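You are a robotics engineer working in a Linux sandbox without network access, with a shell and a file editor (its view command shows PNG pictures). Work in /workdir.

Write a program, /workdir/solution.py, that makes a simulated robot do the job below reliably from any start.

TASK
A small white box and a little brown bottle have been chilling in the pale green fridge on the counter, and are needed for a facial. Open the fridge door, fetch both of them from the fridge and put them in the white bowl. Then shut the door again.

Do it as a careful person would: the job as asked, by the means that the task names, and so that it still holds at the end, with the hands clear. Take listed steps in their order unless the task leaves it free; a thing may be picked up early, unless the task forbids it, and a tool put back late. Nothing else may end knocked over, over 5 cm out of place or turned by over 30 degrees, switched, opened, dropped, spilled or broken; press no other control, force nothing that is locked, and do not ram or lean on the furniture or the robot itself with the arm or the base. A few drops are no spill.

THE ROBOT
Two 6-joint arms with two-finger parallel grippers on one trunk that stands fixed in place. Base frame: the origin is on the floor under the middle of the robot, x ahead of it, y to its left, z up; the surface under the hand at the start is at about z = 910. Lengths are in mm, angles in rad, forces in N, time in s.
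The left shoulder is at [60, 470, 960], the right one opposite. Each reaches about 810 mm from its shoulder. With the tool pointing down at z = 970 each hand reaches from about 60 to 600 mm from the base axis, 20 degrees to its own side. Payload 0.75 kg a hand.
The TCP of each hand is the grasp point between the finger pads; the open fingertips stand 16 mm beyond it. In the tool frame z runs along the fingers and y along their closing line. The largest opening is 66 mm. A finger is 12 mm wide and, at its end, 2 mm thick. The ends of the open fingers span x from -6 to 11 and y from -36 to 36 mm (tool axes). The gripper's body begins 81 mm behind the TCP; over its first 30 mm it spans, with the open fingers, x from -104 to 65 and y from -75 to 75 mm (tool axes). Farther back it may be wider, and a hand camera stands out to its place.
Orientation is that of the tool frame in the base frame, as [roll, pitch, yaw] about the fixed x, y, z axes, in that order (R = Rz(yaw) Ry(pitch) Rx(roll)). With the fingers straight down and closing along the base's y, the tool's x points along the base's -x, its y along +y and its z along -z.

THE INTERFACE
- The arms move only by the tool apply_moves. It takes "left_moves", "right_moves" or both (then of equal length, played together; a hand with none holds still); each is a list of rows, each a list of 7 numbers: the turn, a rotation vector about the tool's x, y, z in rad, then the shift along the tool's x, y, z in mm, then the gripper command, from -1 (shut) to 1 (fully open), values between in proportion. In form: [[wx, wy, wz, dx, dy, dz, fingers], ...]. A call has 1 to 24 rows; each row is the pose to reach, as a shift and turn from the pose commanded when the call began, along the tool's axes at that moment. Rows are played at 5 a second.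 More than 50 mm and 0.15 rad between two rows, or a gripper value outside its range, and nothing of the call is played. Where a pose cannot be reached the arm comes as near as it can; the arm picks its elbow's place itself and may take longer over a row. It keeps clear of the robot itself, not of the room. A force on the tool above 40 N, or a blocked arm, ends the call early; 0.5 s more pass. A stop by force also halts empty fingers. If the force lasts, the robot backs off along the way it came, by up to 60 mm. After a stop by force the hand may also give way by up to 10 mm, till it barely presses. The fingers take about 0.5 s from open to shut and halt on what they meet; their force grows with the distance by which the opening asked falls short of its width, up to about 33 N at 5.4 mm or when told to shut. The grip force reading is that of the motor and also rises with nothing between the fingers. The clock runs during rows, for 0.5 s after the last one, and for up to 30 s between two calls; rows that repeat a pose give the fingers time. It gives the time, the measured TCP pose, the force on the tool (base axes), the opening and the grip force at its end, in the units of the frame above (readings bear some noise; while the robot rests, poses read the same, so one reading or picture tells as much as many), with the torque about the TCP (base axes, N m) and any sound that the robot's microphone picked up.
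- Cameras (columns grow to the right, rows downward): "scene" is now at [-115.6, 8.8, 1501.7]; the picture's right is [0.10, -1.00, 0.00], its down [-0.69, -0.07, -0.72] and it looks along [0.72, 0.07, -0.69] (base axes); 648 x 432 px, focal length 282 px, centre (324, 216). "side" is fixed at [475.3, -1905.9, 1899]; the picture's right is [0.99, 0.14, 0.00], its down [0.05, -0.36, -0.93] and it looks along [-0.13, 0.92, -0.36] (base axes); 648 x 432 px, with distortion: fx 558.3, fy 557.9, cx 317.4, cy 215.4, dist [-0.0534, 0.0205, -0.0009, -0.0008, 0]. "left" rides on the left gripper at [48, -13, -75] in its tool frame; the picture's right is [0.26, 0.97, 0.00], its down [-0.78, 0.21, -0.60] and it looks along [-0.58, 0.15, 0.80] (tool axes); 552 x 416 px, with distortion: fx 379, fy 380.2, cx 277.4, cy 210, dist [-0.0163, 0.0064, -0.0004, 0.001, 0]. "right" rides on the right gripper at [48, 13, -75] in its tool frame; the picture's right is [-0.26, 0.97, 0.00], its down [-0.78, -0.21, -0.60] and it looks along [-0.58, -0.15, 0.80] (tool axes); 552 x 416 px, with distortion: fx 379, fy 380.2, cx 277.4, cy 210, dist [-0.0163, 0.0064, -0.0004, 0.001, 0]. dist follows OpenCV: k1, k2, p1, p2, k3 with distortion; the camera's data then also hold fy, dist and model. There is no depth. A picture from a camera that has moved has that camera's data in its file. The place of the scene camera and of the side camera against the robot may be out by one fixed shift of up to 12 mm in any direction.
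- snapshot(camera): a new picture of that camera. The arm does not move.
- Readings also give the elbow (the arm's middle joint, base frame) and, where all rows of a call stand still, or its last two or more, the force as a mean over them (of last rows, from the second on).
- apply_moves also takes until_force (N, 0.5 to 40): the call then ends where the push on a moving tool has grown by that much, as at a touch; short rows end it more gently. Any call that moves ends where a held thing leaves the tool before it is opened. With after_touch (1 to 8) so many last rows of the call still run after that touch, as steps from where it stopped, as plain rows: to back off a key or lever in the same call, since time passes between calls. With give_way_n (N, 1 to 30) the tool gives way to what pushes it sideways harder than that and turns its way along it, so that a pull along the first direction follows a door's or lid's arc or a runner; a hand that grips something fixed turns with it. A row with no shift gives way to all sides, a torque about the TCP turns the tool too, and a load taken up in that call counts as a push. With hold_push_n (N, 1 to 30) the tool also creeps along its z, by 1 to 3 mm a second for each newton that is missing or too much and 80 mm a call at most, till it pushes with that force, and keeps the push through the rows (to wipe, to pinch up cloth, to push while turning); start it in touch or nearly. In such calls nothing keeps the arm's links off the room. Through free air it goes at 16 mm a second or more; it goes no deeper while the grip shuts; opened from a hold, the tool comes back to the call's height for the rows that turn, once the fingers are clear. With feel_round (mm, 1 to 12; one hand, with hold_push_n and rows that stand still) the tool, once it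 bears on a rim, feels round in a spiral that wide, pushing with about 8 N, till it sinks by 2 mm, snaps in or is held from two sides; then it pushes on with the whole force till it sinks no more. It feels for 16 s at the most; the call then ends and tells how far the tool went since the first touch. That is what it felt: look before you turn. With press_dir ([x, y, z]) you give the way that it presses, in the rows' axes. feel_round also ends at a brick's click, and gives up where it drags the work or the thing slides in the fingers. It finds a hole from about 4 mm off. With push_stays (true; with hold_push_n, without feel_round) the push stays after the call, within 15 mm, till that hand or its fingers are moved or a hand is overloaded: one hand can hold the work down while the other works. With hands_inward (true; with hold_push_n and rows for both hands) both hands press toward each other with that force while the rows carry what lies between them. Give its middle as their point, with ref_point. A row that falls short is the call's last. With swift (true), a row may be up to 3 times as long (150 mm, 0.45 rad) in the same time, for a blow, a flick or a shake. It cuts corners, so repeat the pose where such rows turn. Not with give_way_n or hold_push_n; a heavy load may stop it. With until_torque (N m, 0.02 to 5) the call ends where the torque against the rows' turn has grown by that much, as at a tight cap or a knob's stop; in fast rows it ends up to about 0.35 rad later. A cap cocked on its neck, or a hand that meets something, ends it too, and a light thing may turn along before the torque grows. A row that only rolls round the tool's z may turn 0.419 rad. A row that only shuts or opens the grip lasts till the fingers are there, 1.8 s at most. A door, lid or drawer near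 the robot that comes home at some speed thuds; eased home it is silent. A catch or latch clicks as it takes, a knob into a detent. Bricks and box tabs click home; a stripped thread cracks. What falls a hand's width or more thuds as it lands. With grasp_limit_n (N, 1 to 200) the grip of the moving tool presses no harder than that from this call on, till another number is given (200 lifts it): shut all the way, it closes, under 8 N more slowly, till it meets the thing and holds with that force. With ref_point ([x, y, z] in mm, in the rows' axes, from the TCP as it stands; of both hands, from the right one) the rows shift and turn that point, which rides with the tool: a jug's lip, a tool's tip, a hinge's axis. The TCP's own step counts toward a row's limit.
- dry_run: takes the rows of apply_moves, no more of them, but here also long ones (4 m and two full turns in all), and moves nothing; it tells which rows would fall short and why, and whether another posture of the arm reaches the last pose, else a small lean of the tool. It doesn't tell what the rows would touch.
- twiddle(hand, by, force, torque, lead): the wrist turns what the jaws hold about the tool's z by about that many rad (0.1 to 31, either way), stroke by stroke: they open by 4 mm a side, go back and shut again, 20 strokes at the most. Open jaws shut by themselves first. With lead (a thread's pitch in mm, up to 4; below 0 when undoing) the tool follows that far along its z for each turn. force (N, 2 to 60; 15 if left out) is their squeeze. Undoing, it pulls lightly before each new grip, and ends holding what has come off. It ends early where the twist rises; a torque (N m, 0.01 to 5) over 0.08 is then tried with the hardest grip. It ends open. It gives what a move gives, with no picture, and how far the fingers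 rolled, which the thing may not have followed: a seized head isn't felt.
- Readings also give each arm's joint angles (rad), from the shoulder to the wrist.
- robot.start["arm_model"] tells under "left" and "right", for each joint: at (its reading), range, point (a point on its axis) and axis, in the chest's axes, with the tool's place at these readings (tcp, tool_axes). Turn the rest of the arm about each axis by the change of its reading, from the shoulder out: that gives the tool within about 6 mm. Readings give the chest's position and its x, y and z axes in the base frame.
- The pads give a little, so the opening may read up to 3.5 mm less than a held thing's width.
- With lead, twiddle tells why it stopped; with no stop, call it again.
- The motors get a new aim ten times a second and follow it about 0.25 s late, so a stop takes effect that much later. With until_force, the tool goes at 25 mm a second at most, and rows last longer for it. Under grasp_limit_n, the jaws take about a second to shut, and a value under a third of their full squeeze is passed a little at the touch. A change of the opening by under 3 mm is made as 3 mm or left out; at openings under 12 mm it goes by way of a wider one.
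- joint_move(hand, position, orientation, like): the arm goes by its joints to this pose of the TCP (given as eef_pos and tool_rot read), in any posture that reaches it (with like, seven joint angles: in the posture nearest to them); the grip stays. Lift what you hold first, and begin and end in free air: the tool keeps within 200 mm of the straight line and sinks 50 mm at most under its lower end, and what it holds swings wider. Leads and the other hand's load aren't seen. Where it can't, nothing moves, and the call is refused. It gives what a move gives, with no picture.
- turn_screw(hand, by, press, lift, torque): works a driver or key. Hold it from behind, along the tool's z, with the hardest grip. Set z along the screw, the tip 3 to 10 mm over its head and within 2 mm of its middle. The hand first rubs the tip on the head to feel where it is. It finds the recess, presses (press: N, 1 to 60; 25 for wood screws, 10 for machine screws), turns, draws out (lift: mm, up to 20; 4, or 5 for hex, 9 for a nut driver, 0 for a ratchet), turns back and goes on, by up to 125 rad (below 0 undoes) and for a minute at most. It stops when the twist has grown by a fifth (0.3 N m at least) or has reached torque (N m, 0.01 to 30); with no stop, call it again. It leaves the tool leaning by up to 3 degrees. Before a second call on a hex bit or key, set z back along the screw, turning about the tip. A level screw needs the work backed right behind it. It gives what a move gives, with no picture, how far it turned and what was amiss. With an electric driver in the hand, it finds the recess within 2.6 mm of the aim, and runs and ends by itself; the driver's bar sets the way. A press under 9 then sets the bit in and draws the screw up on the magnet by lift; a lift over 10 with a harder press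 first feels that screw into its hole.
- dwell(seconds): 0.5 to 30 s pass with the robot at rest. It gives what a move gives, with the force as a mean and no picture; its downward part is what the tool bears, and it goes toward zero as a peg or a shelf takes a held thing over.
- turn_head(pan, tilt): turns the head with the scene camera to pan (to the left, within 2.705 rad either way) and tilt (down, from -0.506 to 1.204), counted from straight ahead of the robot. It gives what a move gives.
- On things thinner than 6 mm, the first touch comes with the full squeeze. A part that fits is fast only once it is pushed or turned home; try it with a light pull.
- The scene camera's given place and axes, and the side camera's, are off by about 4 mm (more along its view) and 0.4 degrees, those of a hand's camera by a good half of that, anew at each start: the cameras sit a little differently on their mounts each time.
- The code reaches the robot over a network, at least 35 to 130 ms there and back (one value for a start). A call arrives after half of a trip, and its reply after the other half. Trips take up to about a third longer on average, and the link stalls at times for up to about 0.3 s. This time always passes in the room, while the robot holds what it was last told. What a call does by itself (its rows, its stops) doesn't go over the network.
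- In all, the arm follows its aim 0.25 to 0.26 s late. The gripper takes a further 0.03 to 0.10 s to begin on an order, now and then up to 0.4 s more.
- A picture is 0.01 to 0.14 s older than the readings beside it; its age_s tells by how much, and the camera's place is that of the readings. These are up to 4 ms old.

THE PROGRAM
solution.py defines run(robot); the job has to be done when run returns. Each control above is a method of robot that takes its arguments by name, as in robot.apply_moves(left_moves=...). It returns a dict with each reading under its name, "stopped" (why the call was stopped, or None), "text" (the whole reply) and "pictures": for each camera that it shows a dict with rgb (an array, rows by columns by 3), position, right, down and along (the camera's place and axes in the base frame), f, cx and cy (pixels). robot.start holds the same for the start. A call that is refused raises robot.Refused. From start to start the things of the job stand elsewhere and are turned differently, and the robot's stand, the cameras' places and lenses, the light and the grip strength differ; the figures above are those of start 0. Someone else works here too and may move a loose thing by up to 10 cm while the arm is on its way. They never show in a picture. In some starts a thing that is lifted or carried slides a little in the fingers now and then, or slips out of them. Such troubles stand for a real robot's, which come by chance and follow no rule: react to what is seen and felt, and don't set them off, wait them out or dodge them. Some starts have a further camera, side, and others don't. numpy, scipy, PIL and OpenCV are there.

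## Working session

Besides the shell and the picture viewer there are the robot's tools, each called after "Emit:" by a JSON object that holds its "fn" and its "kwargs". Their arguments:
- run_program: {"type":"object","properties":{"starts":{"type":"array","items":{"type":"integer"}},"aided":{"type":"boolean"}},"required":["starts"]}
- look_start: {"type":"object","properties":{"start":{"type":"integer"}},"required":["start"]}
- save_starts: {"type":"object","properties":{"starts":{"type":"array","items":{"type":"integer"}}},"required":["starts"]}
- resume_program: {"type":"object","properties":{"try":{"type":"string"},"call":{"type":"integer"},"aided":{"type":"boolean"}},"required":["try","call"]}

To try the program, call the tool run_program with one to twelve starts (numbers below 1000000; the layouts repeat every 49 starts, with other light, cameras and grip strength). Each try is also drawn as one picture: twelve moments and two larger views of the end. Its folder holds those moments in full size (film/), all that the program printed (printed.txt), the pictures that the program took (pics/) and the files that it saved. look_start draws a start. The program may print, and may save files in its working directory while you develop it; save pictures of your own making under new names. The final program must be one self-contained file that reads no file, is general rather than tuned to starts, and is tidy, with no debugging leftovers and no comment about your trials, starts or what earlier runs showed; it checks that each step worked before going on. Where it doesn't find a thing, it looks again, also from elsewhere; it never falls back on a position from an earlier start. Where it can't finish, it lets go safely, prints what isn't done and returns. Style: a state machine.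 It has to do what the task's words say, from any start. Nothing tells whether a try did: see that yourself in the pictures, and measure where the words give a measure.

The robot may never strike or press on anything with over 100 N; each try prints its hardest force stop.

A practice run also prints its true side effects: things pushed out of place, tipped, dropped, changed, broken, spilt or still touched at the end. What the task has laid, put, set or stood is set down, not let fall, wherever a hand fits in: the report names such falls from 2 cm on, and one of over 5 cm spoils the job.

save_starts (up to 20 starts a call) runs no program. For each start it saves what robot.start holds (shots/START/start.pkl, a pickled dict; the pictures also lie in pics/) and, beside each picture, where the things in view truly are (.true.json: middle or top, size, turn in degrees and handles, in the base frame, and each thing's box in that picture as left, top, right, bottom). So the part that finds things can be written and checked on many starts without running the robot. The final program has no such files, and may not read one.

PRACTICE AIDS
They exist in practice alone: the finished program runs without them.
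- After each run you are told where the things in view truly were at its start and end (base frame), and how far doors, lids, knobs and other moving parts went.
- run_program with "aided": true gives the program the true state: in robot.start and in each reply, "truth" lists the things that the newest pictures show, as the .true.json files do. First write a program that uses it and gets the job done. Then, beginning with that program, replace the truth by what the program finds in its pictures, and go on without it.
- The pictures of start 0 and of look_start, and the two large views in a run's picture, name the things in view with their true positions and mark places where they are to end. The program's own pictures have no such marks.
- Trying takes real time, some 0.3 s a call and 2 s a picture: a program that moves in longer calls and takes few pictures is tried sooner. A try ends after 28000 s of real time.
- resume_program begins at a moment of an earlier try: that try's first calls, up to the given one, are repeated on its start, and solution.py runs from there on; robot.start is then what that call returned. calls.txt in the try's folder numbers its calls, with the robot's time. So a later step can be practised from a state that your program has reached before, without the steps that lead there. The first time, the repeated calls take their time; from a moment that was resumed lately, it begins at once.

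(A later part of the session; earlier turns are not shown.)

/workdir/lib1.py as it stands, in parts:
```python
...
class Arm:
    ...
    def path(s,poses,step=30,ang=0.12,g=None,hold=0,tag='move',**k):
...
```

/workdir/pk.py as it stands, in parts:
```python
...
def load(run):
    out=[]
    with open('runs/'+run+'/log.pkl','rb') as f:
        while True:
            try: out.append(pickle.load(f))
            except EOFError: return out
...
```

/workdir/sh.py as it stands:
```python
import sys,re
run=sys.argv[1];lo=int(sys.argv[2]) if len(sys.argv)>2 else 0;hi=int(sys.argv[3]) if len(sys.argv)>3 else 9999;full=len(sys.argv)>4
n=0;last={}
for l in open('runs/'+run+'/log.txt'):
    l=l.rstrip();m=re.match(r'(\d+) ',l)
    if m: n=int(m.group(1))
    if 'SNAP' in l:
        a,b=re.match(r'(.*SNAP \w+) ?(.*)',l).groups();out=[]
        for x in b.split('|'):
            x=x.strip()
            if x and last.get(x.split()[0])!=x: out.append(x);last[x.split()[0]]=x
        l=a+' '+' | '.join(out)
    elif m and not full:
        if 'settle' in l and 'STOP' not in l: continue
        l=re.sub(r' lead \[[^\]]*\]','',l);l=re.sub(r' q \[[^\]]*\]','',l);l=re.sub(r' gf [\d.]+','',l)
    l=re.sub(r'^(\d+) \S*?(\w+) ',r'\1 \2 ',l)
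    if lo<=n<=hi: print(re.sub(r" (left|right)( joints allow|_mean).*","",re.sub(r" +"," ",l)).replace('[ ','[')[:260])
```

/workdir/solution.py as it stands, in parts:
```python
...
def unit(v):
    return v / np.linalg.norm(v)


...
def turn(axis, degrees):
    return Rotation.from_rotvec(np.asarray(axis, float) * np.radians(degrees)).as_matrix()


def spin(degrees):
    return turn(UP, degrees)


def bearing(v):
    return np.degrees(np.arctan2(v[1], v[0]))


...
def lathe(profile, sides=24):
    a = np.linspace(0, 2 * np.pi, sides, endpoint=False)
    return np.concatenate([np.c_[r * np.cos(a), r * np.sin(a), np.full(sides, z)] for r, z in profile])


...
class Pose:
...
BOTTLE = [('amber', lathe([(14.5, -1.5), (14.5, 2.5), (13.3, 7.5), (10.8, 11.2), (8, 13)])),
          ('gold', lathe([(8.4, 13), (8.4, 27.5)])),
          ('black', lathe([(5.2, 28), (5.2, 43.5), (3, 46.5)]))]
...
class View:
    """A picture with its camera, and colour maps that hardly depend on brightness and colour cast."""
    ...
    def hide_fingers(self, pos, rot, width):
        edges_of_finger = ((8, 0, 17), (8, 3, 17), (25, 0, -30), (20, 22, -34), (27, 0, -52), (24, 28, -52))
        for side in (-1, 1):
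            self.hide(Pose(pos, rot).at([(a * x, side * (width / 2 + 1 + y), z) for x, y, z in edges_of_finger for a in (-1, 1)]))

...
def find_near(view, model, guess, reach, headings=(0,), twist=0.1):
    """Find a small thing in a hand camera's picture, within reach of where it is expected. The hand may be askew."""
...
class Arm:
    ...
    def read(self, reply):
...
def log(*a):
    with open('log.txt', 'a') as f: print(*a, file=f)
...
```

```bash
cd /workdir && cat src/b_vision.py src/c_arm.py
```

```text
class Pose:
    def __init__(self, pos, rot=LEVEL):
        self.pos, self.rot = np.array(pos, float), rot

    def at(self, points):
        return self.pos + np.asarray(points, float) @ self.rot.T

    def local(self, points):
        return (np.asarray(points, float) - self.pos) @ self.rot

    def moved(self, by):
        return Pose(self.pos + by, self.rot)

    @property
    def yaw(self):
        return bearing(self.rot[:, 0])

    @property
    def lean(self):
        return np.degrees(np.arccos(np.clip(self.rot[2, 2], -1, 1)))


# ---------------------------------------------------------------- what the things look like
# A model is a list of convex parts, each with the colour map in which it stands out. The fridge
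# and the bowl have their origin at their foot, the door at its hinge, the rest in their middle.

HINGE = vec(-170, -132, 0)
BAR = vec(-28, 242, 155)
DOOR_SWEEP = 268.5
FRIDGE_FLOOR, COUNTER_EDGE = 48.0, -370.0
SHUT_FRIDGE = [('mint', rounded((-170, -135, 15), (140, 135, 310), 10))]
CABINET = [('mint', rounded((-144, -135, 15), (136, 135, 310), 10)),
           ('shade', cuboid((-143, -110, 62), (-142, 110, 294)))]
DOOR = [('mint', rounded((0, -3, 15), (26, 267, 310), 10))]
HANDLE = [('steel', lathe([(2, -55), (4, -53), (4.9, -50), (4.9, 50), (4, 53), (2, 55)], 16)),
          ('mint', DOOR[0][1] - BAR)]
HANDLE_FROM_SIDE = [('odd', tube([(0, 0, -47), (0, 0, 47)], 5.5)),
                    *(('odd', tube([(3.3, 0, 52.6 * end), (11, 0, 56 * end), (25, 0, 56 * end)], 5.5)) for end in (-1, 1))]

BOWL_RADIUS, BOWL_HEIGHT, BOWL_FLOOR = 70.0, 56.0, 7.0
BOWL = [('pale', lathe([(70, 56), (70, 54), (63, 30), (52, 12), (42, 1)], 36))]
RIM = [('pale', BOWL[0][1] - UP * BOWL_HEIGHT)]

ARCH = [(-16, 12.5 * np.cos(a), 18 + 12.5 * np.sin(a)) for a in np.linspace(0, np.pi, 13)]
LABEL = np.array(ARCH + [(-16, -12.5, -16), (-16, 12.5, -16)])
CARTON = cuboid((-16, -17.5, -52.5), (16, 17.5, 52.5))
LID = cuboid((-16, -17.5, 52), (16, 17.5, 52.5))
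FLASK = lathe([(14.5, -46.5), (14.5, 2.5), (8.4, 27.5), (4, 46.5)])
BOTTLE = [('amber', lathe([(14.5, -1.5), (14.5, 2.5), (13.3, 7.5), (10.8, 11.2), (8, 13)])),
          ('gold', lathe([(8.4, 13), (8.4, 27.5)])),
          ('black', lathe([(5.2, 28), (5.2, 43.5), (3, 46.5)]))]


def door_pose(fridge, angle):
    return Pose(fridge.at(HINGE), fridge.rot @ spin(angle))


# ---------------------------------------------------------------- vision

class View:
    """A picture with its camera, and colour maps that hardly depend on brightness and colour cast."""

    def __init__(self, picture):
        self.pos = np.array(picture['position'], float)
        u, _, vt = np.linalg.svd(np.array([picture['right'], picture['down'], picture['along']], float))
        self.axes = u @ vt
        self.focal = vec(picture['f'], picture.get('fy') or picture['f'])
        self.centre = vec(picture['cx'], picture['cy'])
        self.dist = np.zeros(5) if picture.get('dist') is None else np.array(picture['dist'], float)
        rgb = np.asarray(picture['rgb'], np.float32)
        self.hidden = np.zeros(rgb.shape[:2], np.uint8)
        self.colour = np.log(cv2.GaussianBlur(rgb, (0, 0), 0.6) + 12)
        r, g, b = np.moveaxis(self.colour, -1, 0)
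        light = (r + g + b) / 3
        bright = light >= np.percentile(light, 60)
        light, cool, red = (m - np.median(m[bright]) for m in (light, b - r, r - g))
        green = -red - 0.25 * cool
        self.maps = {'mint': np.clip(green, -0.06, 0.1) * 10 + np.clip(cool, -0.3, 0.15) * 2,
                     'shade': np.clip(-light, -0.1, 0.8) * 2.5,
                     'steel': -np.clip(green, -0.1, 0.1) * 7 - np.clip(cool, -0.5, 0.15) * 1.5 + np.clip(-light - 0.15, 0, 0.6),
                     'pale': np.clip(cool, -0.4, 0.3) * 4,
                     'paper': np.clip(light, -1.5, 0.1) * 1.2 + np.clip(cool, -0.4, 0.3) * 3,
                     'blue': np.clip(cool, 0, 0.6) * 2.2,
                     'amber': np.clip(red, 0, 0.6) * 1.6 + np.clip(-light, 0, 1.2) * 0.4,
                     'gold': np.clip(-cool - 1.6 * red, 0, 0.6) * 2,
                     'black': np.clip(-light - np.clip(-cool, 0, 2), 0, 1.6) * 1.2,
                     'white': light * 2.5 + np.clip(red, -0.1, 0.06) * 8,
                     'odd': self.oddness()}

    def oddness(self):
        """How much each pixel differs from its wider surroundings."""
        small = cv2.resize(self.colour, None, fx=0.25, fy=0.25, interpolation=cv2.INTER_AREA)
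        usual = cv2.medianBlur(np.clip((small - 2.5) * 80, 0, 255).astype(np.uint8), 21).astype(np.float32) / 80 + 2.5
        change = self.colour - cv2.resize(usual, self.colour.shape[1::-1])
        light = change.mean(2, keepdims=True)
        return np.clip(2 * np.abs(light[..., 0]) + 10 * np.linalg.norm(change - light, axis=2), 0, 1)

    def project(self, points):
        q = (np.asarray(points, float) - self.pos) @ self.axes.T
        n = q[..., :2] / np.maximum(q[..., 2:], 5)
        r2 = np.minimum((n ** 2).sum(-1, keepdims=True), 2)
        return n * (1 + r2 * (self.dist[0] + r2 * self.dist[1])) * self.focal + self.centre - 0.5

    def ray(self, pixel):
        n = (np.asarray(pixel, float) + 0.5 - self.centre) / self.focal
        n = n / (1 + (n @ n) * (self.dist[0] + (n @ n) * self.dist[1]))
        return unit(np.append(n, 1) @ self.axes)

    def silhouette(self, points, margin=0):
        mask = np.zeros_like(self.hidden)
        hull = cv2.convexHull(np.clip(self.project(points), -5000, 5000).astype(np.int32))
        cv2.fillConvexPoly(mask, hull, 1)
        return cv2.polylines(mask, [hull], True, 1, 2 * margin + 1)

    def hide(self, points, margin=3):
        self.hidden |= self.silhouette(points, margin)

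    def hide_fingers(self, pos, rot, width):
        edges_of_finger = ((8, 0, 17), (8, 3, 17), (25, 0, -30), (20, 22, -34), (27, 0, -52), (24, 28, -52))
        for side in (-1, 1):
            self.hide(Pose(pos, rot).at([(a * x, side * (width / 2 + 1 + y), z) for x, y, z in edges_of_finger for a in (-1, 1)]))

    def hide_black(self, points):
        """Hide what is large and black within the outline of these points."""
        dark = (self.maps['black'] > 0.6) * self.silhouette(points)
        self.hidden |= cv2.dilate(cv2.morphologyEx(dark, cv2.MORPH_OPEN, np.ones((5, 5), np.uint8)), np.ones((9, 9), np.uint8))

    def hide_unchanged(self, earlier):
        change = cv2.GaussianBlur(self.colour - earlier.colour, (0, 0), 1.0)
        change = np.abs(change - np.median(change, axis=(0, 1))).max(2) > 0.14
        self.hidden |= 1 - cv2.dilate(change.astype(np.uint8), np.ones((9, 9), np.uint8))

    def copy(self):
        twin = copy.copy(self)
        twin.hidden = self.hidden.copy()
        return twin

    def shows(self, points):
        columns, rows = np.rint(self.project(points)).astype(int).T
        height, width = self.hidden.shape
        return np.pad(self.hidden, 1, constant_values=1)[np.clip(rows, -1, height) + 1, np.clip(columns, -1, width) + 1] == 0


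def sample(image, pixels, outside=0):
    uv = np.asarray(pixels, np.float32)
    return cv2.remap(image, uv[..., 0], uv[..., 1], cv2.INTER_LINEAR, borderMode=cv2.BORDER_CONSTANT, borderValue=outside)


def outline(view, part, pose, spacing=3.0):
    """Points of a convex part along its outline in the picture, with the outline's outward normals."""
    uv = view.project(pose.at(part)).astype(np.float32)
    i = cv2.convexHull(uv, returnPoints=False)[:, 0]
    j = np.roll(i, -1)
    edge = uv[j] - uv[i]
    length = np.linalg.norm(edge, axis=1) + 1e-9
    ends = np.r_[0, np.cumsum(length)]
    n = int(np.clip(ends[-1] / spacing, 12, 1000 / spacing))
    along = (np.arange(n) + 0.5) * ends[-1] / n
    k = np.searchsorted(ends, along) - 1
    f = ((along - ends[k]) / length[k])[:, None]
    return part[i[k]] * (1 - f) + part[j[k]] * f, np.c_[edge[k, 1], -edge[k, 0]] / length[k, None]


def search(view, model, spots, turns=(LEVEL,), gap=2.5, spacing=8.0):
    """The pose among these whose outlines have the most contrast, and that contrast."""
    best, score = None, -np.inf
    maps = {name: np.where(view.hidden > 0, np.nan, cv2.GaussianBlur(view.maps[name], (0, 0), gap / 2)).astype(np.float32)
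            for name, _ in model}
    tiles = (spots - spots.min(0)) // 130 @ (1, 100, 10000)
    for some in (spots[tiles == tile] for tile in np.unique(tiles)):
        for rot in turns:
            total = 0
            for name, part in model:
                points, normals = outline(view, part, Pose(some.mean(0), rot), spacing)
                uv = view.project(some[:, None] + points @ rot.T)
                step = sample(maps[name], uv - gap * normals, np.nan) - sample(maps[name], uv + gap * normals, np.nan)
                seen = np.isfinite(step)
                total = total + np.where(seen, np.clip(step, -0.4, 0.7), 0).sum(1) / (0.6 * seen.sum(1) + 0.4 * len(points)) / len(model)
            if total.max() > score:
                best, score = Pose(some[total.argmax()], rot), total.max()
    return best, score


def edges(view, model, pose, reach):
    """For points on the model's outlines: normal, nearest edge in the picture, its strength, and whether it is in view."""
    found = []
    offsets = np.arange(-reach - 1.5, reach + 1.6, 0.5)
    for name, part in model:
        points, normals = outline(view, part, pose)
        uv = view.project(pose.at(points))
        lines = uv[:, None] + offsets[:, None] * normals[:, None]
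        covered = sample(view.hidden, lines, 1)
        slope = -5 * gaussian_filter1d(sample(view.maps[name], lines), 1.6, axis=1, order=1, mode='nearest')
        slope[cv2.dilate(covered, np.ones((1, 7), np.uint8)) > 0] = 0
        k = np.clip((slope * np.exp(-0.5 * (offsets / reach) ** 2)).argmax(1), 1, len(offsets) - 2)
        a, b, c = (slope[np.arange(len(k)), k + d] for d in (-1, 0, 1))
        peak = offsets[k] + 0.5 * np.clip(0.5 * (a - c) / np.minimum(a - 2 * b + c, -1e-6), -1, 1)
        seen = covered[:, len(offsets) // 2] == 0
        found.append((points, normals, uv + peak[:, None] * normals, np.clip(b / 0.35, 0, 1) * seen, seen))
    return [np.concatenate(column) for column in zip(*found)]


def fit(view, model, guess, slack, twist, reaches=(9, 6, 4, 3, 2.5)):
    """Pull the model's outlines onto the picture's edges. Gives the pose and the share of the outline that agrees.

    slack (mm) and twist (degrees) tell how far the pose may plausibly be from the guess, along and about x, y and z.
    """
    spread = np.r_[slack, np.radians(twist)]
    change = np.zeros(6)

    def changed(x):
        return Pose(guess.pos + x[:3], Rotation.from_rotvec(x[3:]).as_matrix() @ guess.rot)

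    def misses(x):
        return ((view.project(changed(x).at(points)) - targets) * normals).sum(1)

    for reach in reaches:
        points, normals, targets, strength, seen = edges(view, model, changed(change), reach)
        for _ in range(3):
            miss = misses(change)
            slopes = np.stack([(misses(change + step) - miss) / step.sum() for step in np.diag([0.1] * 3 + [1e-3] * 3)], 1)
            weight = strength / (1 + (miss / max(0.8, reach / 3)) ** 2) / max(1.5, reach / 3) ** 2
            change = change - np.linalg.solve(slopes.T @ (weight[:, None] * slopes) + np.diag(spread ** -2),
                                              slopes.T @ (weight * miss) + change / spread ** 2)
    agrees = (strength > 0.4) & (abs(misses(change)) < 1.5)
    return changed(change), agrees.sum() / max(seen.sum(), 0.5 * len(seen))


def find_on_counter(view, model, guess, reach, twist):
    """Find a large thing that stands on the counter, within reach and twist of where it is expected."""
    for step, turn_step in ((7, 5), (3, 2)):
        spots = guess.pos + grid(span(reach, step), span(reach, step), [0])
        guess, score = search(view, model, spots, [spin(a) @ guess.rot for a in span(twist, turn_step)], spacing=6)
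        reach, twist = min(reach, 12), min(twist, 4)
    pose, share = fit(view, model, guess, (12, 12, 0.7), (0.2, 0.2, 3 if twist else 0.1), (5, 4, 3, 2.5))
    return Pose(flat(pose.pos) + UP * COUNTER, spin(pose.yaw)), share, score


def find_handle(view, model, guess, depth, reach):
    ahead = unit(flat(guess.pos - view.pos))
    spots = guess.pos + grid(span(depth, 8), span(reach, 2), span(36, 4)) @ np.array([ahead, np.cross(UP, ahead), UP])
    rough, _ = search(view, model, spots, [turn(ahead, a) @ guess.rot for a in span(9, 3)], gap=4)
    return fit(view, model, rough, (10, 10, 10), (3, 3, 3))


def best_fit(view, model, spots, turns, gap, slack, twist):
    """Search and fit with each of the turns in order, till one agrees well."""
    best, share = None, -1
    for rot in turns:
        rough, _ = search(view, model, spots, [rot], gap, 2 * gap)
        pose, agreement = fit(view, model, rough, (slack,) * 3, twist, (1.6 * gap, 1.2 * gap, gap, 4, 3, 2.5))
        if agreement > share:
            best, share = pose, agreement
        if share > 0.85:
            break
    return best, share


def find_near(view, model, guess, reach, headings=(0,), twist=0.1):
    """Find a small thing in a hand camera's picture, within reach of where it is expected. The hand may be askew."""
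    sight = guess.pos - view.pos
    ahead = unit(sight)
    step = np.linalg.norm(sight) / 75
    offsets = grid(span(reach * 2 / 3, 10), span(reach, step), span(reach, step))
    across = unit(np.cross(view.axes[1], ahead))
    spots = guess.pos + offsets @ np.array([ahead, across, np.cross(ahead, across)])
    tilts = [LEVEL] + [turn(spin(a)[:, 0], 7) for a in range(0, 360, 60)]
    return best_fit(view, model, spots, [tilt @ spin(a) @ guess.rot for tilt in tilts for a in headings], 5, 10, (5, 5, twist))

# ---------------------------------------------------------------- arms

UPPER_ARM, FOREARM, HAND = np.hypot(60, 300), 300.0, 200.0
CRANK = np.arctan2(60, 300)
FULL_STRETCH = 604.0
WIDE = 66.0
SAG = vec(0, 0, 4)
CAMERA, SIGHT = vec(48, -13, -75), vec(-0.58, 0.15, 0.8)


class Trouble(Exception):
    """A step did not work; the text tells how."""


class Arm:
    """One arm. Its poses are in its own readings: the head camera's frame plus `shift`.

    `goal` is where the hand should be, and `aim`, which is the goal plus `lead`, is what the motors are told.
    """

    def __init__(self, robot, side):
        self.robot, self.side = robot, side
        self.sign = 1 if side == 'left' else -1
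        self.shoulder = vec(60, 470 * self.sign, 960)
        self.home = vec(260, 450 * self.sign, 1200), tool(0, 75)
        self.lead, self.shift, self.opening = SAG, vec(0, 0, 0), WIDE
        self.heard_click = False
        self.read(robot.start)
        self.stay()

    def read(self, reply):
        self.pos = np.array(reply[self.side + '_eef_pos'], float)
        self.rot = Rotation.from_euler('xyz', reply[self.side + '_tool_rot']).as_matrix()
        self.force = np.array(reply[self.side + '_contact_force'], float)
        self.elbow = np.array(reply[self.side + '_elbow'], float)
        self.angles = np.array(reply[self.side + '_joint angles'], float)
        self.width = reply[self.side + '_grip_width']
        self.stopped = reply.get('stopped')
        self.fell_short = 'out of reach' in reply.get('text', '')
        self.heard_click |= any('heard' in line and 'click' in line for line in reply.get('text', '').splitlines())

    def stay(self):
        """After a stop the robot aims at where the hand is."""
        self.aim, self.goal, self.goal_rot = self.pos.copy(), self.pos - self.lead, self.rot.copy()

    def links(self):
        """Convex lumps that the arm stays within."""
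        ends = ((self.shoulder, 100), (self.elbow, 80), (self.pos - self.rot[:, 2] * HAND, 70),
                (self.pos - self.rot[:, 2] * 90, 130), (self.pos, 60))
        balls = [rounded(middle - radius, middle + radius, radius) for middle, radius in ends]
        return [np.r_[a, b] for a, b in zip(balls, balls[1:])]

    def wrist(self, pos, rot):
        return pos - rot[:, 2] * HAND - self.shoulder

    def stretch(self, pos, rot):
        return np.linalg.norm(self.wrist(pos, rot))

    def joints(self, pos, rot):
        """Joint angles (rad) with the elbow up and the wrist bent the usual way."""
        w = self.wrist(pos, rot)
        bend = np.arccos(np.clip((w @ w - UPPER_ARM ** 2 - FOREARM ** 2) / (2 * UPPER_ARM * FOREARM), -1, 1))
        lean = np.arctan2(np.hypot(w[0], w[1]), w[2]) - np.arctan2(FOREARM * np.sin(bend), UPPER_ARM + FOREARM * np.cos(bend))
        m = (spin(bearing(w)) @ turn((0, 1, 0), np.degrees(lean + bend))).T @ rot
        s = -self.sign
        return vec(s * np.radians(bearing(w)), lean - CRANK, 0, bend + CRANK, s * np.arctan2(m[1, 2], m[0, 2]),
                   np.arccos(np.clip(m[2, 2], -1, 1)), s * np.arctan2(m[2, 1], -m[2, 0]))

    def pose_at(self, q):
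        """The inverse of `joints`."""
        s = -self.sign
        upper, lower = (Rotation.from_euler('ZY', (s * q[0], lean)) for lean in (q[1] + CRANK, q[1] + q[3]))
        rot = (lower * Rotation.from_euler('ZYZ', (s * q[4], q[5], s * q[6]))).as_matrix()
        return self.shoulder + upper.apply(UP * UPPER_ARM) + lower.apply(UP * FOREARM) + rot[:, 2] * HAND, rot

    def leeway(self, pos, rot):
        """How far the pose is from the ends of the arm's reach and joints, and from a straight wrist, roughly in mm."""
        q = self.joints(pos, rot)
        return min(0.6 * (600 - self.stretch(pos, rot)), 60 * (q[5] - 0.3), 60 * (2.15 - q[5]), 120 * (3.02 - abs(q[6])))

    def within_reach(self, pos, rot):
        w = self.wrist(pos, rot)
        return pos - unit(w) * max(0, np.linalg.norm(w) - FULL_STRETCH)

    def swivelled(self, pos, rot, degrees):
        """The pose after a turn of the whole arm about its shoulder."""
        return self.shoulder + spin(degrees) @ (pos - self.shoulder), spin(degrees) @ rot

    def try_follow(self, poses, step=30, opening=None, rest=0, **options):
        """Go through the poses in straight lines. False if the robot stopped on the way, or could not get near the last."""
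        if opening is not None:
            self.opening = min(opening, WIDE)
        path, pos0, rot0 = [], self.aim, self.goal_rot
        for pos, rot in poses:
            pos = self.within_reach(pos + self.lead, rot)
            swing = Rotation.from_matrix(rot0.T @ rot).as_rotvec()
            n = int(max(np.linalg.norm(pos - pos0) / step, np.linalg.norm(swing) / 0.12)) + 1
            path += [(pos0 + (pos - pos0) * f, rot0 @ Rotation.from_rotvec(swing * f).as_matrix())
                     for f in np.arange(1, n + 1) / n]
            pos0, rot0 = pos, rot
        path += path[-1:] * rest
        self.goal = np.array(poses[-1][0], float)
        while path:
            part, path = path[:24], path[24:]
            axes = self.goal_rot.T
            rows = [[*Rotation.from_matrix(axes @ rot).as_rotvec().tolist(), *(axes @ (pos - self.aim)).tolist(),
                     float(self.opening / WIDE * 2 - 1)] for pos, rot in part]
            self.read(self.robot.apply_moves(**{self.side + '_moves': rows}, **options))
            if self.stopped:
                self.stay()
                return False
            if self.fell_short:
                self.aim, self.goal_rot = self.pos + SAG, self.rot.copy()
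                return np.linalg.norm(self.pos - self.goal) < 25
            self.aim, self.goal_rot = part[-1]
        return True

    def follow(self, poses, **options):
        self.try_follow(poses, **options)
        if self.stopped:
            raise Trouble(f'the {self.side} arm was stopped: {self.stopped}')

    def move(self, pos, rot=None, **options):
        self.follow([(pos, self.goal_rot if rot is None else rot)], **options)

    def settle(self, tolerance=2.5, tries=2):
        """In free air, aim past the goal by as much as the soft joints fall short of it."""
        for _ in range(tries):
            miss = self.within_reach(self.goal, self.goal_rot) - self.pos
            if np.linalg.norm(miss) < tolerance:
                break
            self.lead = np.clip(self.lead + 0.8 * miss, (-9, -9, -8), (9, 9, 18))
            self.try_follow([(self.goal, self.goal_rot)], rest=1)

    def relax(self):
        """Stop pushing sideways."""
        self.lead = UP * self.lead[2]
        self.try_follow([(flat(self.pos) + UP * self.goal[2], self.goal_rot)], step=12, rest=1)

    def grip(self, opening, **options):
        self.try_follow([(self.goal, self.goal_rot)], opening=opening, rest=1, **options)

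    def travel(self, pos, rot, **options):
        """Go to a pose through free air; by the joints where the wrist has far to turn."""
        self.lead = SAG
        if np.abs(self.joints(pos, rot) - self.angles)[4:].max() < 1.2:
            self.move(pos, rot, step=45, **options)
        if np.linalg.norm(self.pos - pos) > 35 or np.trace(self.rot.T @ rot) < 2.9:
            try:
                self.joint_move(pos, rot)
            except self.robot.Refused:
                self.follow([self.pose_at(q) for q in np.linspace(self.joints(self.pos, self.rot), self.joints(pos, rot), 12)], step=45)

    def joint_move(self, pos, rot):
        self.read(self.robot.joint_move(hand=self.side, position=(pos + self.lead).tolist(), like=self.joints(pos, rot).tolist(),
                                        orientation=Rotation.from_matrix(rot).as_euler('xyz').tolist()))
        if self.stopped:
            self.stay()
            raise Trouble(f'the {self.side} arm was stopped: {self.stopped}')
        self.aim, self.goal, self.goal_rot = pos + self.lead, pos.copy(), rot

    def park(self):
        self.travel(*self.home, opening=WIDE)

    def vantage(self, target, rot, distance):
        """Where the hand has to be for its camera to face the target from that far."""
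        return target - rot @ ((CAMERA + SIGHT * distance) * (1, self.sign, 1))

    def look(self, past_fingers=True):
        view = View(self.robot.snapshot(camera=self.side)['pictures'][self.side])
        if past_fingers:
            view.hide_fingers(self.pos, self.rot, self.width)
        return view
```

```bash
cd /workdir && python3 sh.py 035_start45 | tail -120 | cut -c1-230
```

```text
 see_bowl [354.4 198.6 910. ] q0.98 s0.70
 see_cabinet [636.7 -52. 910. ] -0.4 q0.82 s0.55
 see_in_fridge bottle [621.4 44.1 1004.5] s0.17
 see_in_fridge box [520.5 -75.1 1010.5] s0.56
== search
206 sight_bowl l t277 at [291.5 217.1 1079.1] err [-1.1 5.3 6.4] F [0.3 -0.9 7.6] w 65.5
207 overview SNAP scene 
 see_bowl [354.1 197. 910. ] q0.91 s0.56
208 look SNAP left 
 spot_bowl [-19.3 -0.2 2.8] [1.4 -0.9 -0. ] q1.00
 marks bottle 0
209 withdraw l t279 at [215.8 236.6 1135.2] err [0.9 0.1 -4.8] F [2.1 -2.6 -9.3] w 65.5
210 travel l t280 at [280.8 299.7 1196.9] err [0.8 -0.3 -3.1] F [-1.7 -0.5 -8.9] w 65.5
211 overview SNAP scene 
 see_anywhere bottle False True 599 [464. 56. 924.5] [-0.9 0.5 0. ] s0.23 q0.42
 see_anywhere bottle False False 853 [396. 60. 956.5] [0. 0. 1.] s0.23 q0.47
 see_anywhere bottle True True 885 [697.2 11.6 972.5] [0.5 0.9 0. ] s0.12 q0.39
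 see_anywhere bottle True False 643 [645.3 23.9 1004.5] [0. 0. 1.] s0.03 q0.25
212 look_at l t283 at [366.3 43.6 1152.1] err [1.3 -2.4 -3.8] F [-6.8 14.5 -4. ] w 65.5
213 look SNAP left 
 see_anywhere bottle False True 2223 [464.7 51.8 927.3] [0.5 0.9 0. ] s0.20 q0.23
 see_anywhere bottle False False 2645 [412.7 63.8 959.3] [0. 0. 1.] s0.15 q0.14
 see_anywhere bottle True True 1975 [670. 27.4 975.3] [1. 0. 0.] s0.27 q0.30
 see_anywhere bottle True False 2074 [606.1 35.9 1007.3] [0. 0. 1.] s0.18 q0.20
214 look_at l t285 at [317.6 37.2 1128.3] err [3.4 -5.4 -19.7] F [1.4 1.6 -9.6] w 65.5
215 look SNAP left 
 see_anywhere bottle False True 5309 [540.7 103.8 927.3] [-1. 0.3 0. ] s0.18 q0.16
 see_anywhere bottle False False 4788 [232.7 -12.2 959.3] [0. 0. 1.] s0.22 q0.21
 see_anywhere bottle True True 207 [514. 32.6 975.3] [-0.7 0.7 0. ] s0.07 q0.08
 see_anywhere bottle True False 22 [486. 32.8 1007.3] [0. 0. 1.] s0.01 q0.00
216 look_at l t288 at [295.4 144.3 1140.4] err [-0.1 -7. -7.6] F [5.7 -12.7 5.3] w 65.5
217 look SNAP left 
 see_anywhere bottle False True 5481 [468.7 95.8 927.3] [0.9 0.5 0. ] s0.46 q0.61
 see_anywhere bottle False False 4994 [448.7 123.8 959.3] [0. 0. 1.] s0.24 q0.16
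 see_anywhere bottle True True 63 [489.9 16.8 975.3] [0. 1. 0.] s0.05 q0.07
218 withdraw l t290 at [231.1 178.7 1202.2] err [1.5 -5.7 -12.4] F [2.5 -0.7 -8.9] w 65.5
219 travel l t291 at [281.3 296.7 1199.9] err [1.3 -3.3 -0.1] F [2.7 -8.9 8.9] w 65.5
== pick
 plan bottle merit -34.6 165 45.0 room 5 stretch 500
220 joint_move l t295 at [338.9 240.6 1158.9] err [58.9 -59.4 -41.1] F [-5.9 10.4 -10.9] w 65.5
221 pick l t298 at [357.8 61.6 989.8] err [-3.6 -2.8 3. ] F [1.4 -4.3 7. ] w 65.5
223 look SNAP left 
 item [-55.6 -29.3 2.7] [1.3 12.4 -7.4] q0.58
224 pick l t301 at [372.6 54.1 973.2] err [0.7 1.3 -0.2] F [1.2 -3.4 6.1] w 65.5
225 look SNAP left 
 item [-57.7 -29.3 3.6] [-0.4 10.5 -3.9] q0.54
226 pick l t303 at [389.8 58.8 946. ] err [-1.6 5.3 -6.7] F [-7.2 17.2 0.2] w 65.5
228 look SNAP left 
 item [-54.3 -28.8 0.6] [-1.3 0.9 -2.9] q0.56
229 pick l t306 at [411.1 57.7 929.6] err [-0.9 0.6 0.5] F [-11.2 17.2 3. ] w 65.2
230 grip l t310 at [413.5 56.3 929.6] err [1.5 -0.8 0.5] F [-3.6 6.5 2.9] w 0.0
!! pick: the fingers missed the bottle
== find_item
231 grip l t312 at [412.8 56. 929.6] err [0.8 -1.1 0.5] F [-3.5 8.2 -2.1] w 66.1
232 withdraw l t314 at [352.9 41.3 1137.7] err [3.1 -2.5 -2.3] F [-8.2 26.8 -13.3] w 66.1
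233 withdraw l t316 at [310. 205.4 1179.9] err [6.7 -9.2 -0.1] F [4.9 -14.1 8.5] w 66.1
234 joint_move l t319 at [280.5 296. 1199.5] err [-22.8 81.4 19.5] F [1.4 -9.9 8.9] w 66.1
235 overview SNAP scene bottle [464, 89, 924] -37.0 90
 see_bowl [354.1 198.6 910. ] q1.00 s0.70
 see_cabinet [636.7 -52.1 910. ] -0.5 q0.82 s0.55
 see_in_fridge box [520.5 -75. 1010.5] s0.56
== pick
 plan box merit 11.3 -15 20.0 room 16 stretch 578
236 pick l t323 at [408.9 -47.9 1068.8] err [-2. 0.7 -9.5] F [-9. 20.1 -2.5] w 66.1
238 look SNAP left 
 item [-24. 2.1 4.6] [0.6 -2.7 -0.2] q0.86
239 pick l t326 at [449.9 -60.5 1066.2] err [0.3 -0.8 0.7] F [-11.8 23.2 -4.1] w 66.1
240 look SNAP left 
 item [-23.9 2.1 3.6] [0.9 -2.2 -0.1] q0.91
241 pick l t327 at [475.1 -68. 1054.1] err [-2.1 -0.6 -0.1] F [-13.9 24.8 -4.4] w 66.1
242 look SNAP left 
 item [-23.7 1.8 2.8] [1.2 -1.8 0.1] q0.91
243 pick l t328 at [499. -75.5 1043.6] err [-1.3 -1.4 -1.3] F [-15.3 27.4 -3.2] w 66.1
244 grip l t331 at [499.9 -76.1 1044.6] err [-0.4 -2. -0.3] F [-12. 21.1 -0.6] w 36.0
== lift
245 carry l t333 at [499.5 -75.8 1070.6] err [2. -2.5 -4.3] F [-14.2 29.8 -6.6] w 36.0
246 carry l t334 at [484.3 -74.2 1060.4] err [6.7 -6.4 -26.5] F [16.2 -32.3 1.4] w 36.0
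247 carry l t336 at [414.9 -57. 1092.2] err [5.2 -8.1 -22.7] F [10.8 -27.6 3.3] w 36.0
== place
248 withdraw l t337 at [330.8 -38.5 1145. ] err [2.6 -12.2 -15.7] F [6.5 -25.3 5.3] w 35.7
249 withdraw l t339 at [300.3 179.8 1193. ] err [4.2 -11.4 6.1] F [1.3 -12.4 6.1] w 35.7
250 travel l t340 at [281.9 290.6 1202.4] err [1.9 -9.4 2.4] F [1.9 -7.8 4.6] w 35.7
251 carry l t342 at [278.4 301.1 1082.3] err [-1.6 1.1 3.5] F [1.9 -4.4 6.1] w 35.7
252 carry l t343 at [277.1 220.9 1077.7] err [-0.4 4.2 -1.1] F [-1.1 9. -3.8] w 35.7
253 overview SNAP scene box [273, 223, 1042] 78.0 1
 see_bowl [354.2 197.2 910. ] q0.97 s0.59
254 look SNAP left 
 held [-1.2 1.9 -6.4] [5. -2.8 0.8] q0.67
 rest (np.float64(5.8), np.float64(22.0), array([21.8, -4.5, 91.9]), 1)
255 carry l t346 at [346.5 197. 1081.2] err [-2.6 2.1 -3.5] F [-7.6 10. -6.2] w 35.7
256 overview SNAP scene box [343, 200, 1047] 78.0
 see_bowl [353.9 197. 910. ] q0.91 s0.57
257 look SNAP left box [343, 201, 1047] 78.0
 held [-1.1 0.5 -5.9] [4.8 -2.2 0.8] q0.57
 rest (np.float64(5.8), np.float64(22.0), array([21.2, -5.9, 92.1]), 1)
258 carry l t349 at [353.4 191.5 1030.3] err [0.4 -0.3 3.4] F [-1.5 -1.7 5.7] w 35.7
260 carry l t351 at [354.7 190.1 1002.5] err [-1.2 -0.8 0.6] F [0.8 -1.7 7. ] w 35.7
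261 grip l t353 at [354.7 191. 1001.7] err [-1.2 0.1 -0.2] F [-0.7 1.7 -0.8] w 51.6
262 place l t355 at [327.5 199.7 1029. ] err [2.5 -1.2 -11. ] F [3.7 -3.5 -7.6] w 51.6
263 sight_bowl l t356 at [293.8 210.3 1061.4] err [2. -0.3 -11.4] F [2.3 -0.7 -9.3] w 65.5
264 overview SNAP scene box [351, 193, 966] 77.0
 see_bowl [352.9 196.7 910. ] q0.86 s0.48
265 look SNAP left 
 spot_bowl [-18.1 -0.1 2.4] [1.3 -0.9 -0. ] q0.88
 marks box 1895
== find_item
266 grip l t358 at [293. 210.2 1063.5] err [1.2 -0.4 -9.3] F [1.5 0. -9.6] w 65.5
267 withdraw l t359 at [212.4 235.2 1131.7] err [-1.8 -0.5 -8.3] F [2.2 -1.9 -8.9] w 65.5
268 travel l t360 at [280. 297.6 1195.2] err [0. -2.4 -4.8] F [-1.4 0.2 -8.3] w 65.5
269 overview SNAP scene 
 see_bowl [354.3 198.6 910. ] q0.87 s0.70
 see_cabinet [636.8 -52. 910. ] -0.4 q0.81 s0.54
== give_up
270 relax r t362 at [204.5 -234.3 1062.8] err [-0.2 -2.5 0.7] F [-2.8 2.2 -3.1] w 25.8
271 grip r t363 at [204. -233.9 1062.9] err [-0.7 -2.1 0.8] F [-1.7 -3.1 -1.4] w 31.9
272 leave_handle r t366 at [194.7 -306.4 1186.5] err [-3.8 -3.9 -1.1] F [-8. 4.1 -11.9] w 31.9
273 joint_move r t367 at [258.8 -449.2 1200.7] err [60.3 -146.7 13.1] F [-7.6 -0.8 -14.1] w 31.9
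274 joint_move l t370 at [258.5 450.1 1200.6] err [-21.5 150.1 0.6] F [-7.7 0.1 -14.3] w 65.5
275 travel r t371 at [259.1 -449.8 1201.7] err [-0.9 0.2 1.7] F [-4.3 -1.8 -7.8] w 65.8
== finish
```

```bash
cd /workdir && cat sh.py pk.py; ls
```

```text
import sys,re
run=sys.argv[1];lo=int(sys.argv[2]) if len(sys.argv)>2 else 0;hi=int(sys.argv[3]) if len(sys.argv)>3 else 9999;full=len(sys.argv)>4
n=0;last={}
for l in open('runs/'+run+'/log.txt'):
    l=l.rstrip();m=re.match(r'(\d+) ',l)
    if m: n=int(m.group(1))
    if 'SNAP' in l:
        a,b=re.match(r'(.*SNAP \w+) ?(.*)',l).groups();out=[]
        for x in b.split('|'):
            x=x.strip()
            if x and last.get(x.split()[0])!=x: out.append(x);last[x.split()[0]]=x
        l=a+' '+' | '.join(out)
    elif m and not full:
        if 'settle' in l and 'STOP' not in l: continue
        l=re.sub(r' lead \[[^\]]*\]','',l);l=re.sub(r' q \[[^\]]*\]','',l);l=re.sub(r' gf [\d.]+','',l)
    l=re.sub(r'^(\d+) \S*?(\w+) ',r'\1 \2 ',l)
    if lo<=n<=hi: print(re.sub(r" (left|right)( joints allow|_mean).*","",re.sub(r" +"," ",l)).replace('[ ','[')[:260])
import pickle,sys,cv2,numpy as np
def load(run):
    out=[]
    with open('runs/'+run+'/log.pkl','rb') as f:
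        while True:
            try: out.append(pickle.load(f))
            except EOFError: return out
if __name__=='__main__':
    ims=[]
    for a in sys.argv[1:]:
        run,ns=a.split(':'); L=load(run)
        for n in ns.split(','):
            tag,cam,d=next(x for x in L if x[2]['n']==int(n))
            im=cv2.resize(np.asarray(d['pictures'][cam]['rgb'])[:,:,::-1].copy(),(460,330),interpolation=cv2.INTER_AREA)
            cv2.putText(im,run[4:]+' '+n,(4,16),0,0.5,(0,0,255),1); ims.append(im)
    while len(ims)%3: ims.append(ims[0]*0)
    cv2.imwrite('m.png',np.vstack([np.hstack(ims[i:i+3]) for i in range(0,len(ims),3)]))
bowlpics.pkl
bowlrims.pkl
cam.py
e1.py
e2.py
e3.py
e4.py
ed.py
kin.py
lg.py
lib0.py
lib1.py
lyingpics.pkl
m.png
m2.png
mk.sh
mont.py
pics
pk.py
rep.py
runs
sh.py
shots
solution.py
src
src_014
src_015
src_019
src_023
src_026
src_030
src_031
src_032
src_034
start0
summ.py
t1.py
t10.py
t11.py
t12.py
t13.py
t14.py
t15.py
t16.py
t17.py
t18.py
t19.py
t2.py
t20.py
t21.py
t22.py
t23.py
t24.py
t25.py
t26.py
t27.py
t28.py
t29.py
t3.py
t30.py
t31.py
t32.py
t33.py
t34.py
t35.py
t36.py
t37.py
t38.py
t39.py
t4.py
t40.py
t41.py
t42.py
t43.py
t44.py
t45.py
t5.py
t6.py
t7.py
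t8.py
t9.py
tv.py
vis.py
x1.py
x2.py
x3.py
x4.py
x5.py
x6.py
x7.py
x8.py
```

```bash
cd /workdir && python3 pk.py 035_start45:217,223,225,228,235,211
```

```text
(no output)
```

View /workdir/m.png

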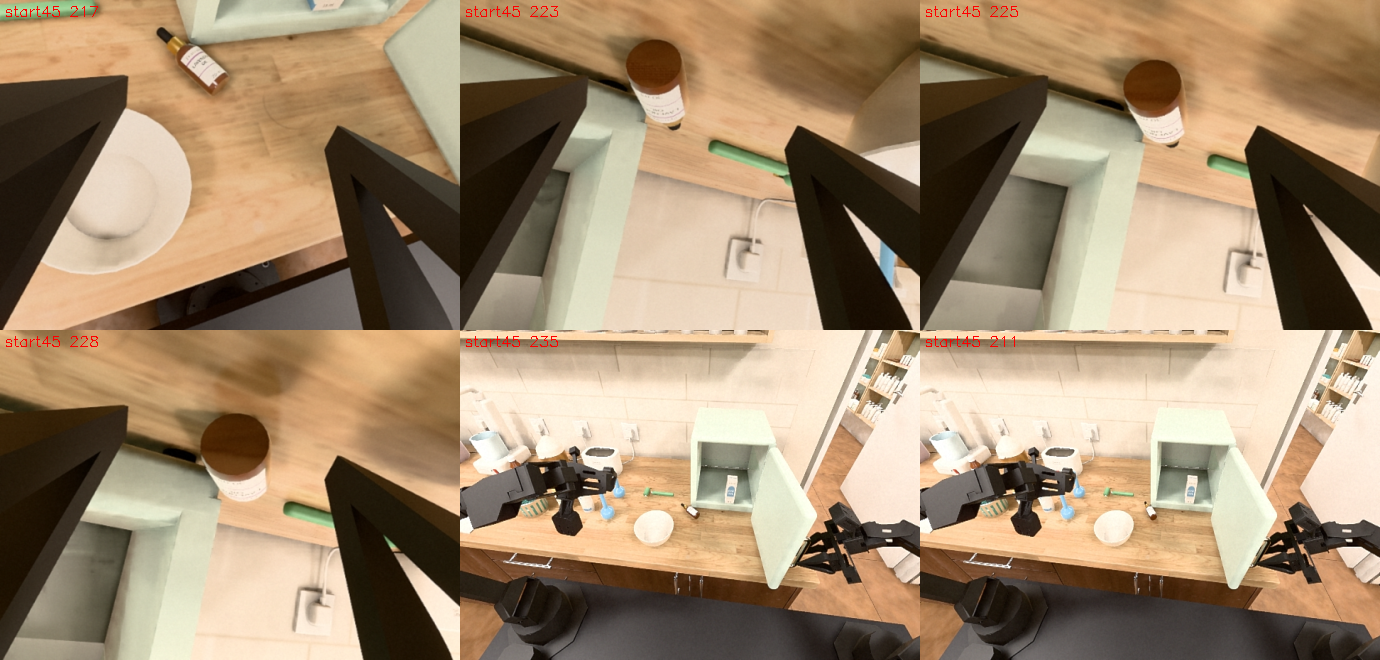

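```bash
cd /workdir && cat t45.py; python3 sh.py 035_start15 | grep -n -E "plan|!!|==|votes" | tail -40
```

```text
import pickle,numpy as np,cv2,sys
from solution import *
from t32 import draw
D=pickle.load(open('lyingpics.pkl','rb'))
BODY=lathe([(13.5,-46.5),(14.5,-45),(14.5,2.5),(13.3,7.5),(10.8,11.2),(8,13)])
def glass(v):
    r,g,b=np.moveaxis(v.colour,-1,0);light=(r+g+b)/3
    wood=(r-b>np.percentile(r-b,50))&(light>np.percentile(light,30))
    light,cool,red=(m-np.median(m[wood]) for m in (light,b-r,r-g))
    return np.clip(np.maximum(3*(red+0.25*cool)-0.6*light,2.5*cool),0,1)
M={'old':BOTTLE,'base':BOTTLE+[('amber',lathe([(14,-46.5),(14.5,-42)]))],'body':[('glass',BODY)]+BOTTLE[1:]}
ims=[]
for run,n,tag,pic,arm,c,(p,ax),sh in D:
    if run=='031_start127' and n>127: continue
    v=View(pic);v.hide_fingers(*arm[:3]);v.maps['glass']=glass(v)
    g=Pose(p+sh,spin(bearing(ax))@turn((0,1,0),90));o=[]
    for k,m in M.items():
        pose,q=find_near(v,m,g,45,(0,-12,12),10);o.append('%s %s %4.0f q%.2f'%(k,np.round(pose.at(UP*0)-c-sh),bearing(pose.rot[:,2]),q))
    print(run,n,*o,sep=' | ')
    ims.append(cv2.resize(draw({'pictures':{'left':pic}},'left',v,m,pose,'%s %d'%(run,n)),(368,277),interpolation=cv2.INTER_AREA))
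while len(ims)%5: ims.append(ims[0]*0)
cv2.imwrite('m.png',np.vstack([np.hstack(ims[i:i+5]) for i in range(0,len(ims),5)]))
162:!! lift: the bottle slipped out of the fingers
163:== find_item
173:== search
188:== pick
189: plan bottle merit -59.3 30 60.0 room -12 stretch 545
190:!! pick: the hand has no room to take the bottle
191:== find_item
199:== search
235:!! search: I can't find the bottle
236:== find_item
245:== search
260:== pick
261: plan bottle merit -59.4 30 60.0 room -12 stretch 545
262:!! pick: the hand has no room to take the bottle
263:== find_item
271:== search
307:!! search: I can't find the bottle
308:== find_item
317:== search
332:== pick
333: plan bottle merit -59.3 30 60.0 room -12 stretch 545
334:!! pick: the hand has no room to take the bottle
335:== find_item
343:== search
379:!! search: I can't find the bottle
380:== find_item
388:== pick
389: plan box merit 8.4 -25 20.0 room 10 stretch 584
401:== lift
405:!! lift: the box slipped out of the fingers
406:== find_item
415:== search
431: votes [(np.float64(1.42), array([388. , -64. , 962.5]), 0, False), (np.float64(1.96), array([456. , -72. , 926.5]), 90, False)]
434:== pick
435: plan box merit 9.0 175 45.0 room 18 stretch 574
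448:== lift
451:== place
478:== find_item
485:== give_up
492:== finish
```

```bash
cd /workdir && cat > t46.py <<'E'
import numpy as np,glob,os
from solution import *
from pk import load
FOOT=lathe([(14,-46.5),(14.5,-41)])
BODY=lathe([(14,-46.5),(14.5,-45),(14.5,2.5),(13.3,7.5),(10.8,11.2),(8,13)])
M={'old':BOTTLE,'base':BOTTLE+[('amber',FOOT)],'foot':[('amber',FOOT),('odd',BODY)],'footblk':[('amber',FOOT),('odd',BODY),BOTTLE[2]]}
for run in sorted(os.listdir('runs')):
    if not os.path.exists('runs/%s/log.pkl'%run) or run[:3]<'028': continue
    txt=open('runs/%s/log.txt'%run).read()
    if 'slipped' not in txt: continue
    L=load(run)
    for tag,cam,d in L:
        if cam!='left' or 'pick' not in tag: continue
        b=d['TR'].get('bottle')
        if not b or (b.get('tilt') or 0)<80: continue
        # which item is being picked?
        pre=txt.split('\n%d '%d['n'])[0]
        if not pre.rsplit('   plan ',1)[1].startswith('bottle'): continue
        sh=np.array(pre.rsplit('spot_bowl [',1)[1].split(']')[0].split(),float)
        v=View(d['pictures']['left']);v.hide_fingers(*d['arms']['left'][:3])
        c=np.array(b['centre'],float)
        print(run,d['n'],c,b.get('yaw'),{k:b[k] for k in b if k not in('name','centre','box','yaw')}) if '-v' in __import__('sys').argv else 0
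        o=[]
        best=None
        for a in range(0,360,15):
            pass
        import re
        s=pre.rsplit('== pick',1)[0]
        leads=re.findall(r'see_anywhere bottle (?:True|False) True \d+ \[([^\]]*)\] \[([^\]]*)\] s(\S+) q(\S+)',s.rsplit('== search',1)[-1])
        if not leads: continue
        ld=max(leads,key=lambda l:min(float(l[3]),2*float(l[2])))
        ax=np.array(ld[1].split(),float)
        g=Pose(c+sh,spin(bearing(ax))@turn((0,1,0),90))
        dot=unit(g.pos-v.pos)@g.rot[:,2]
        for k,m in M.items():
            pose,q=find_near(v,m,g,45,(0,-12,12),10);o.append('%s %s q%.2f'%(k,np.round((pose.pos-c-sh)@g.rot),q))
        print(run,d['n'],'dot %.2f'%dot,*o,sep=' | ',flush=True)
E
timeout 550 python3 t46.py
```

```text
031_start127 | 95 | dot 0.73 | old [23. 23.  8.] q0.41 | base [18. 20.  4.] q0.33 | foot [ -1.  10. -14.] q0.62 | footblk [  3.  12. -12.] q0.57
031_start127 | 127 | dot 0.73 | old [22. 23.  8.] q0.39 | base [12. 19. -4.] q0.42 | foot [  2.  12. -13.] q0.63 | footblk [  2.  12. -13.] q0.61
031_start127 | 159 | dot 0.73 | old [20. 23.  6.] q0.38 | base [  4.  13. -10.] q0.38 | foot [ -1.  10. -14.] q0.65 | footblk [  1.  12. -13.] q0.60
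035_start23 | 100 | dot -0.79 | old [-16.  -7. -12.] q0.60 | base [-16.  -7. -13.] q0.47 | foot [-19.   1.  22.] q0.43 | footblk [-15.  -7. -12.] q0.55
035_start23 | 103 | dot -0.68 | old [-13.  -6. -12.] q0.61 | base [-13.  -6. -13.] q0.48 | foot [ 19. -13. -19.] q0.37 | footblk [-14.  -5.  -9.] q0.53
035_start23 | 105 | dot -0.73 | old [-13.  -7. -11.] q0.55 | base [-14.  -6. -11.] q0.43 | foot [ 55. -22.   0.] q0.34 | footblk [-12.  -7.  -9.] q0.49
035_start45 | 101 | dot 0.74 | old [  2. -21.   1.] q0.54 | base [ 11. -11.  39.] q0.48 | foot [  4. -14.  38.] q0.48 | footblk [  4. -14.  37.] q0.45
035_start45 | 104 | dot 0.66 | old [  1. -24.  -6.] q0.35 | base [  9. -15.  35.] q0.35 | foot [  5. -12.  31.] q0.46 | footblk [  0. -11.  30.] q0.42
035_start45 | 108 | dot 0.75 | old [ -0. -26.  -9.] q0.45 | base [  5. -19.  33.] q0.36 | foot [  8. -17.  32.] q0.56 | footblk [  6. -19.  33.] q0.49
035_start45 | 127 | dot 0.76 | old [ -3. -25.  -7.] q0.55 | base [  7. -13.  36.] q0.50 | foot [ -0. -10.  35.] q0.51 | footblk [  2. -20.  36.] q0.49
035_start45 | 129 | dot 0.68 | old [ -0. -24.  -7.] q0.46 | base [  6. -18.  34.] q0.39 | foot [  4. -16.  31.] q0.51 | footblk [  5. -17.  32.] q0.48
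035_start45 | 133 | dot 0.54 | old [16.  1.  5.] q0.30 | base [  4. -19.  30.] q0.33 | foot [  4. -12.  27.] q0.52 | footblk [  3. -22.  27.] q0.41
035_start45 | 152 | dot 0.69 | old [19. 38. 24.] q0.26 | base [ 10. -28.  44.] q0.24 | foot [  1. -28.  34.] q0.32 | footblk [  2. -28.  35.] q0.28
035_start45 | 176 | dot 0.90 | old [ -1. -18. -20.] q0.58 | base [  7. -26.  21.] q0.43 | foot [ -4. -10.  18.] q0.80 | footblk [-5. -9. 17.] q0.71
035_start45 | 178 | dot 0.87 | old [ -4. -18. -23.] q0.52 | base [  2. -16. -16.] q0.28 | foot [-6. -9. 16.] q0.75 | footblk [-6. -9. 16.] q0.68
035_start45 | 181 | dot 0.88 | old [  2. -16. -17.] q0.48 | base [  1. -16. -18.] q0.28 | foot [-4. -7. 23.] q0.68 | footblk [-5. -9. 16.] q0.64
035_start45 | 200 | dot 0.68 | old [ 5. 35. 10.] q0.26 | base [  9. -29.  42.] q0.23 | foot [ 2. -4. 35.] q0.29 | footblk [  5. -19.  34.] q0.24
035_start45 | 223 | dot 0.90 | old [ -0. -14. -23.] q0.57 | base [  0. -14. -22.] q0.37 | foot [ -4. -13.  15.] q0.72 | footblk [ -5. -12.  14.] q0.63
035_start45 | 225 | dot 0.92 | old [ -1. -13. -24.] q0.55 | base [-17.  32.  45.] q0.30 | foot [ -4. -12.  15.] q0.75 | footblk [ -4. -12.  15.] q0.70
035_start45 | 228 | dot 0.96 | old [  2. -14. -22.] q0.55 | base [ 10. -16.  21.] q0.38 | foot [ -3. -12.  20.] q0.74 | footblk [ -3. -12.  20.] q0.66
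```

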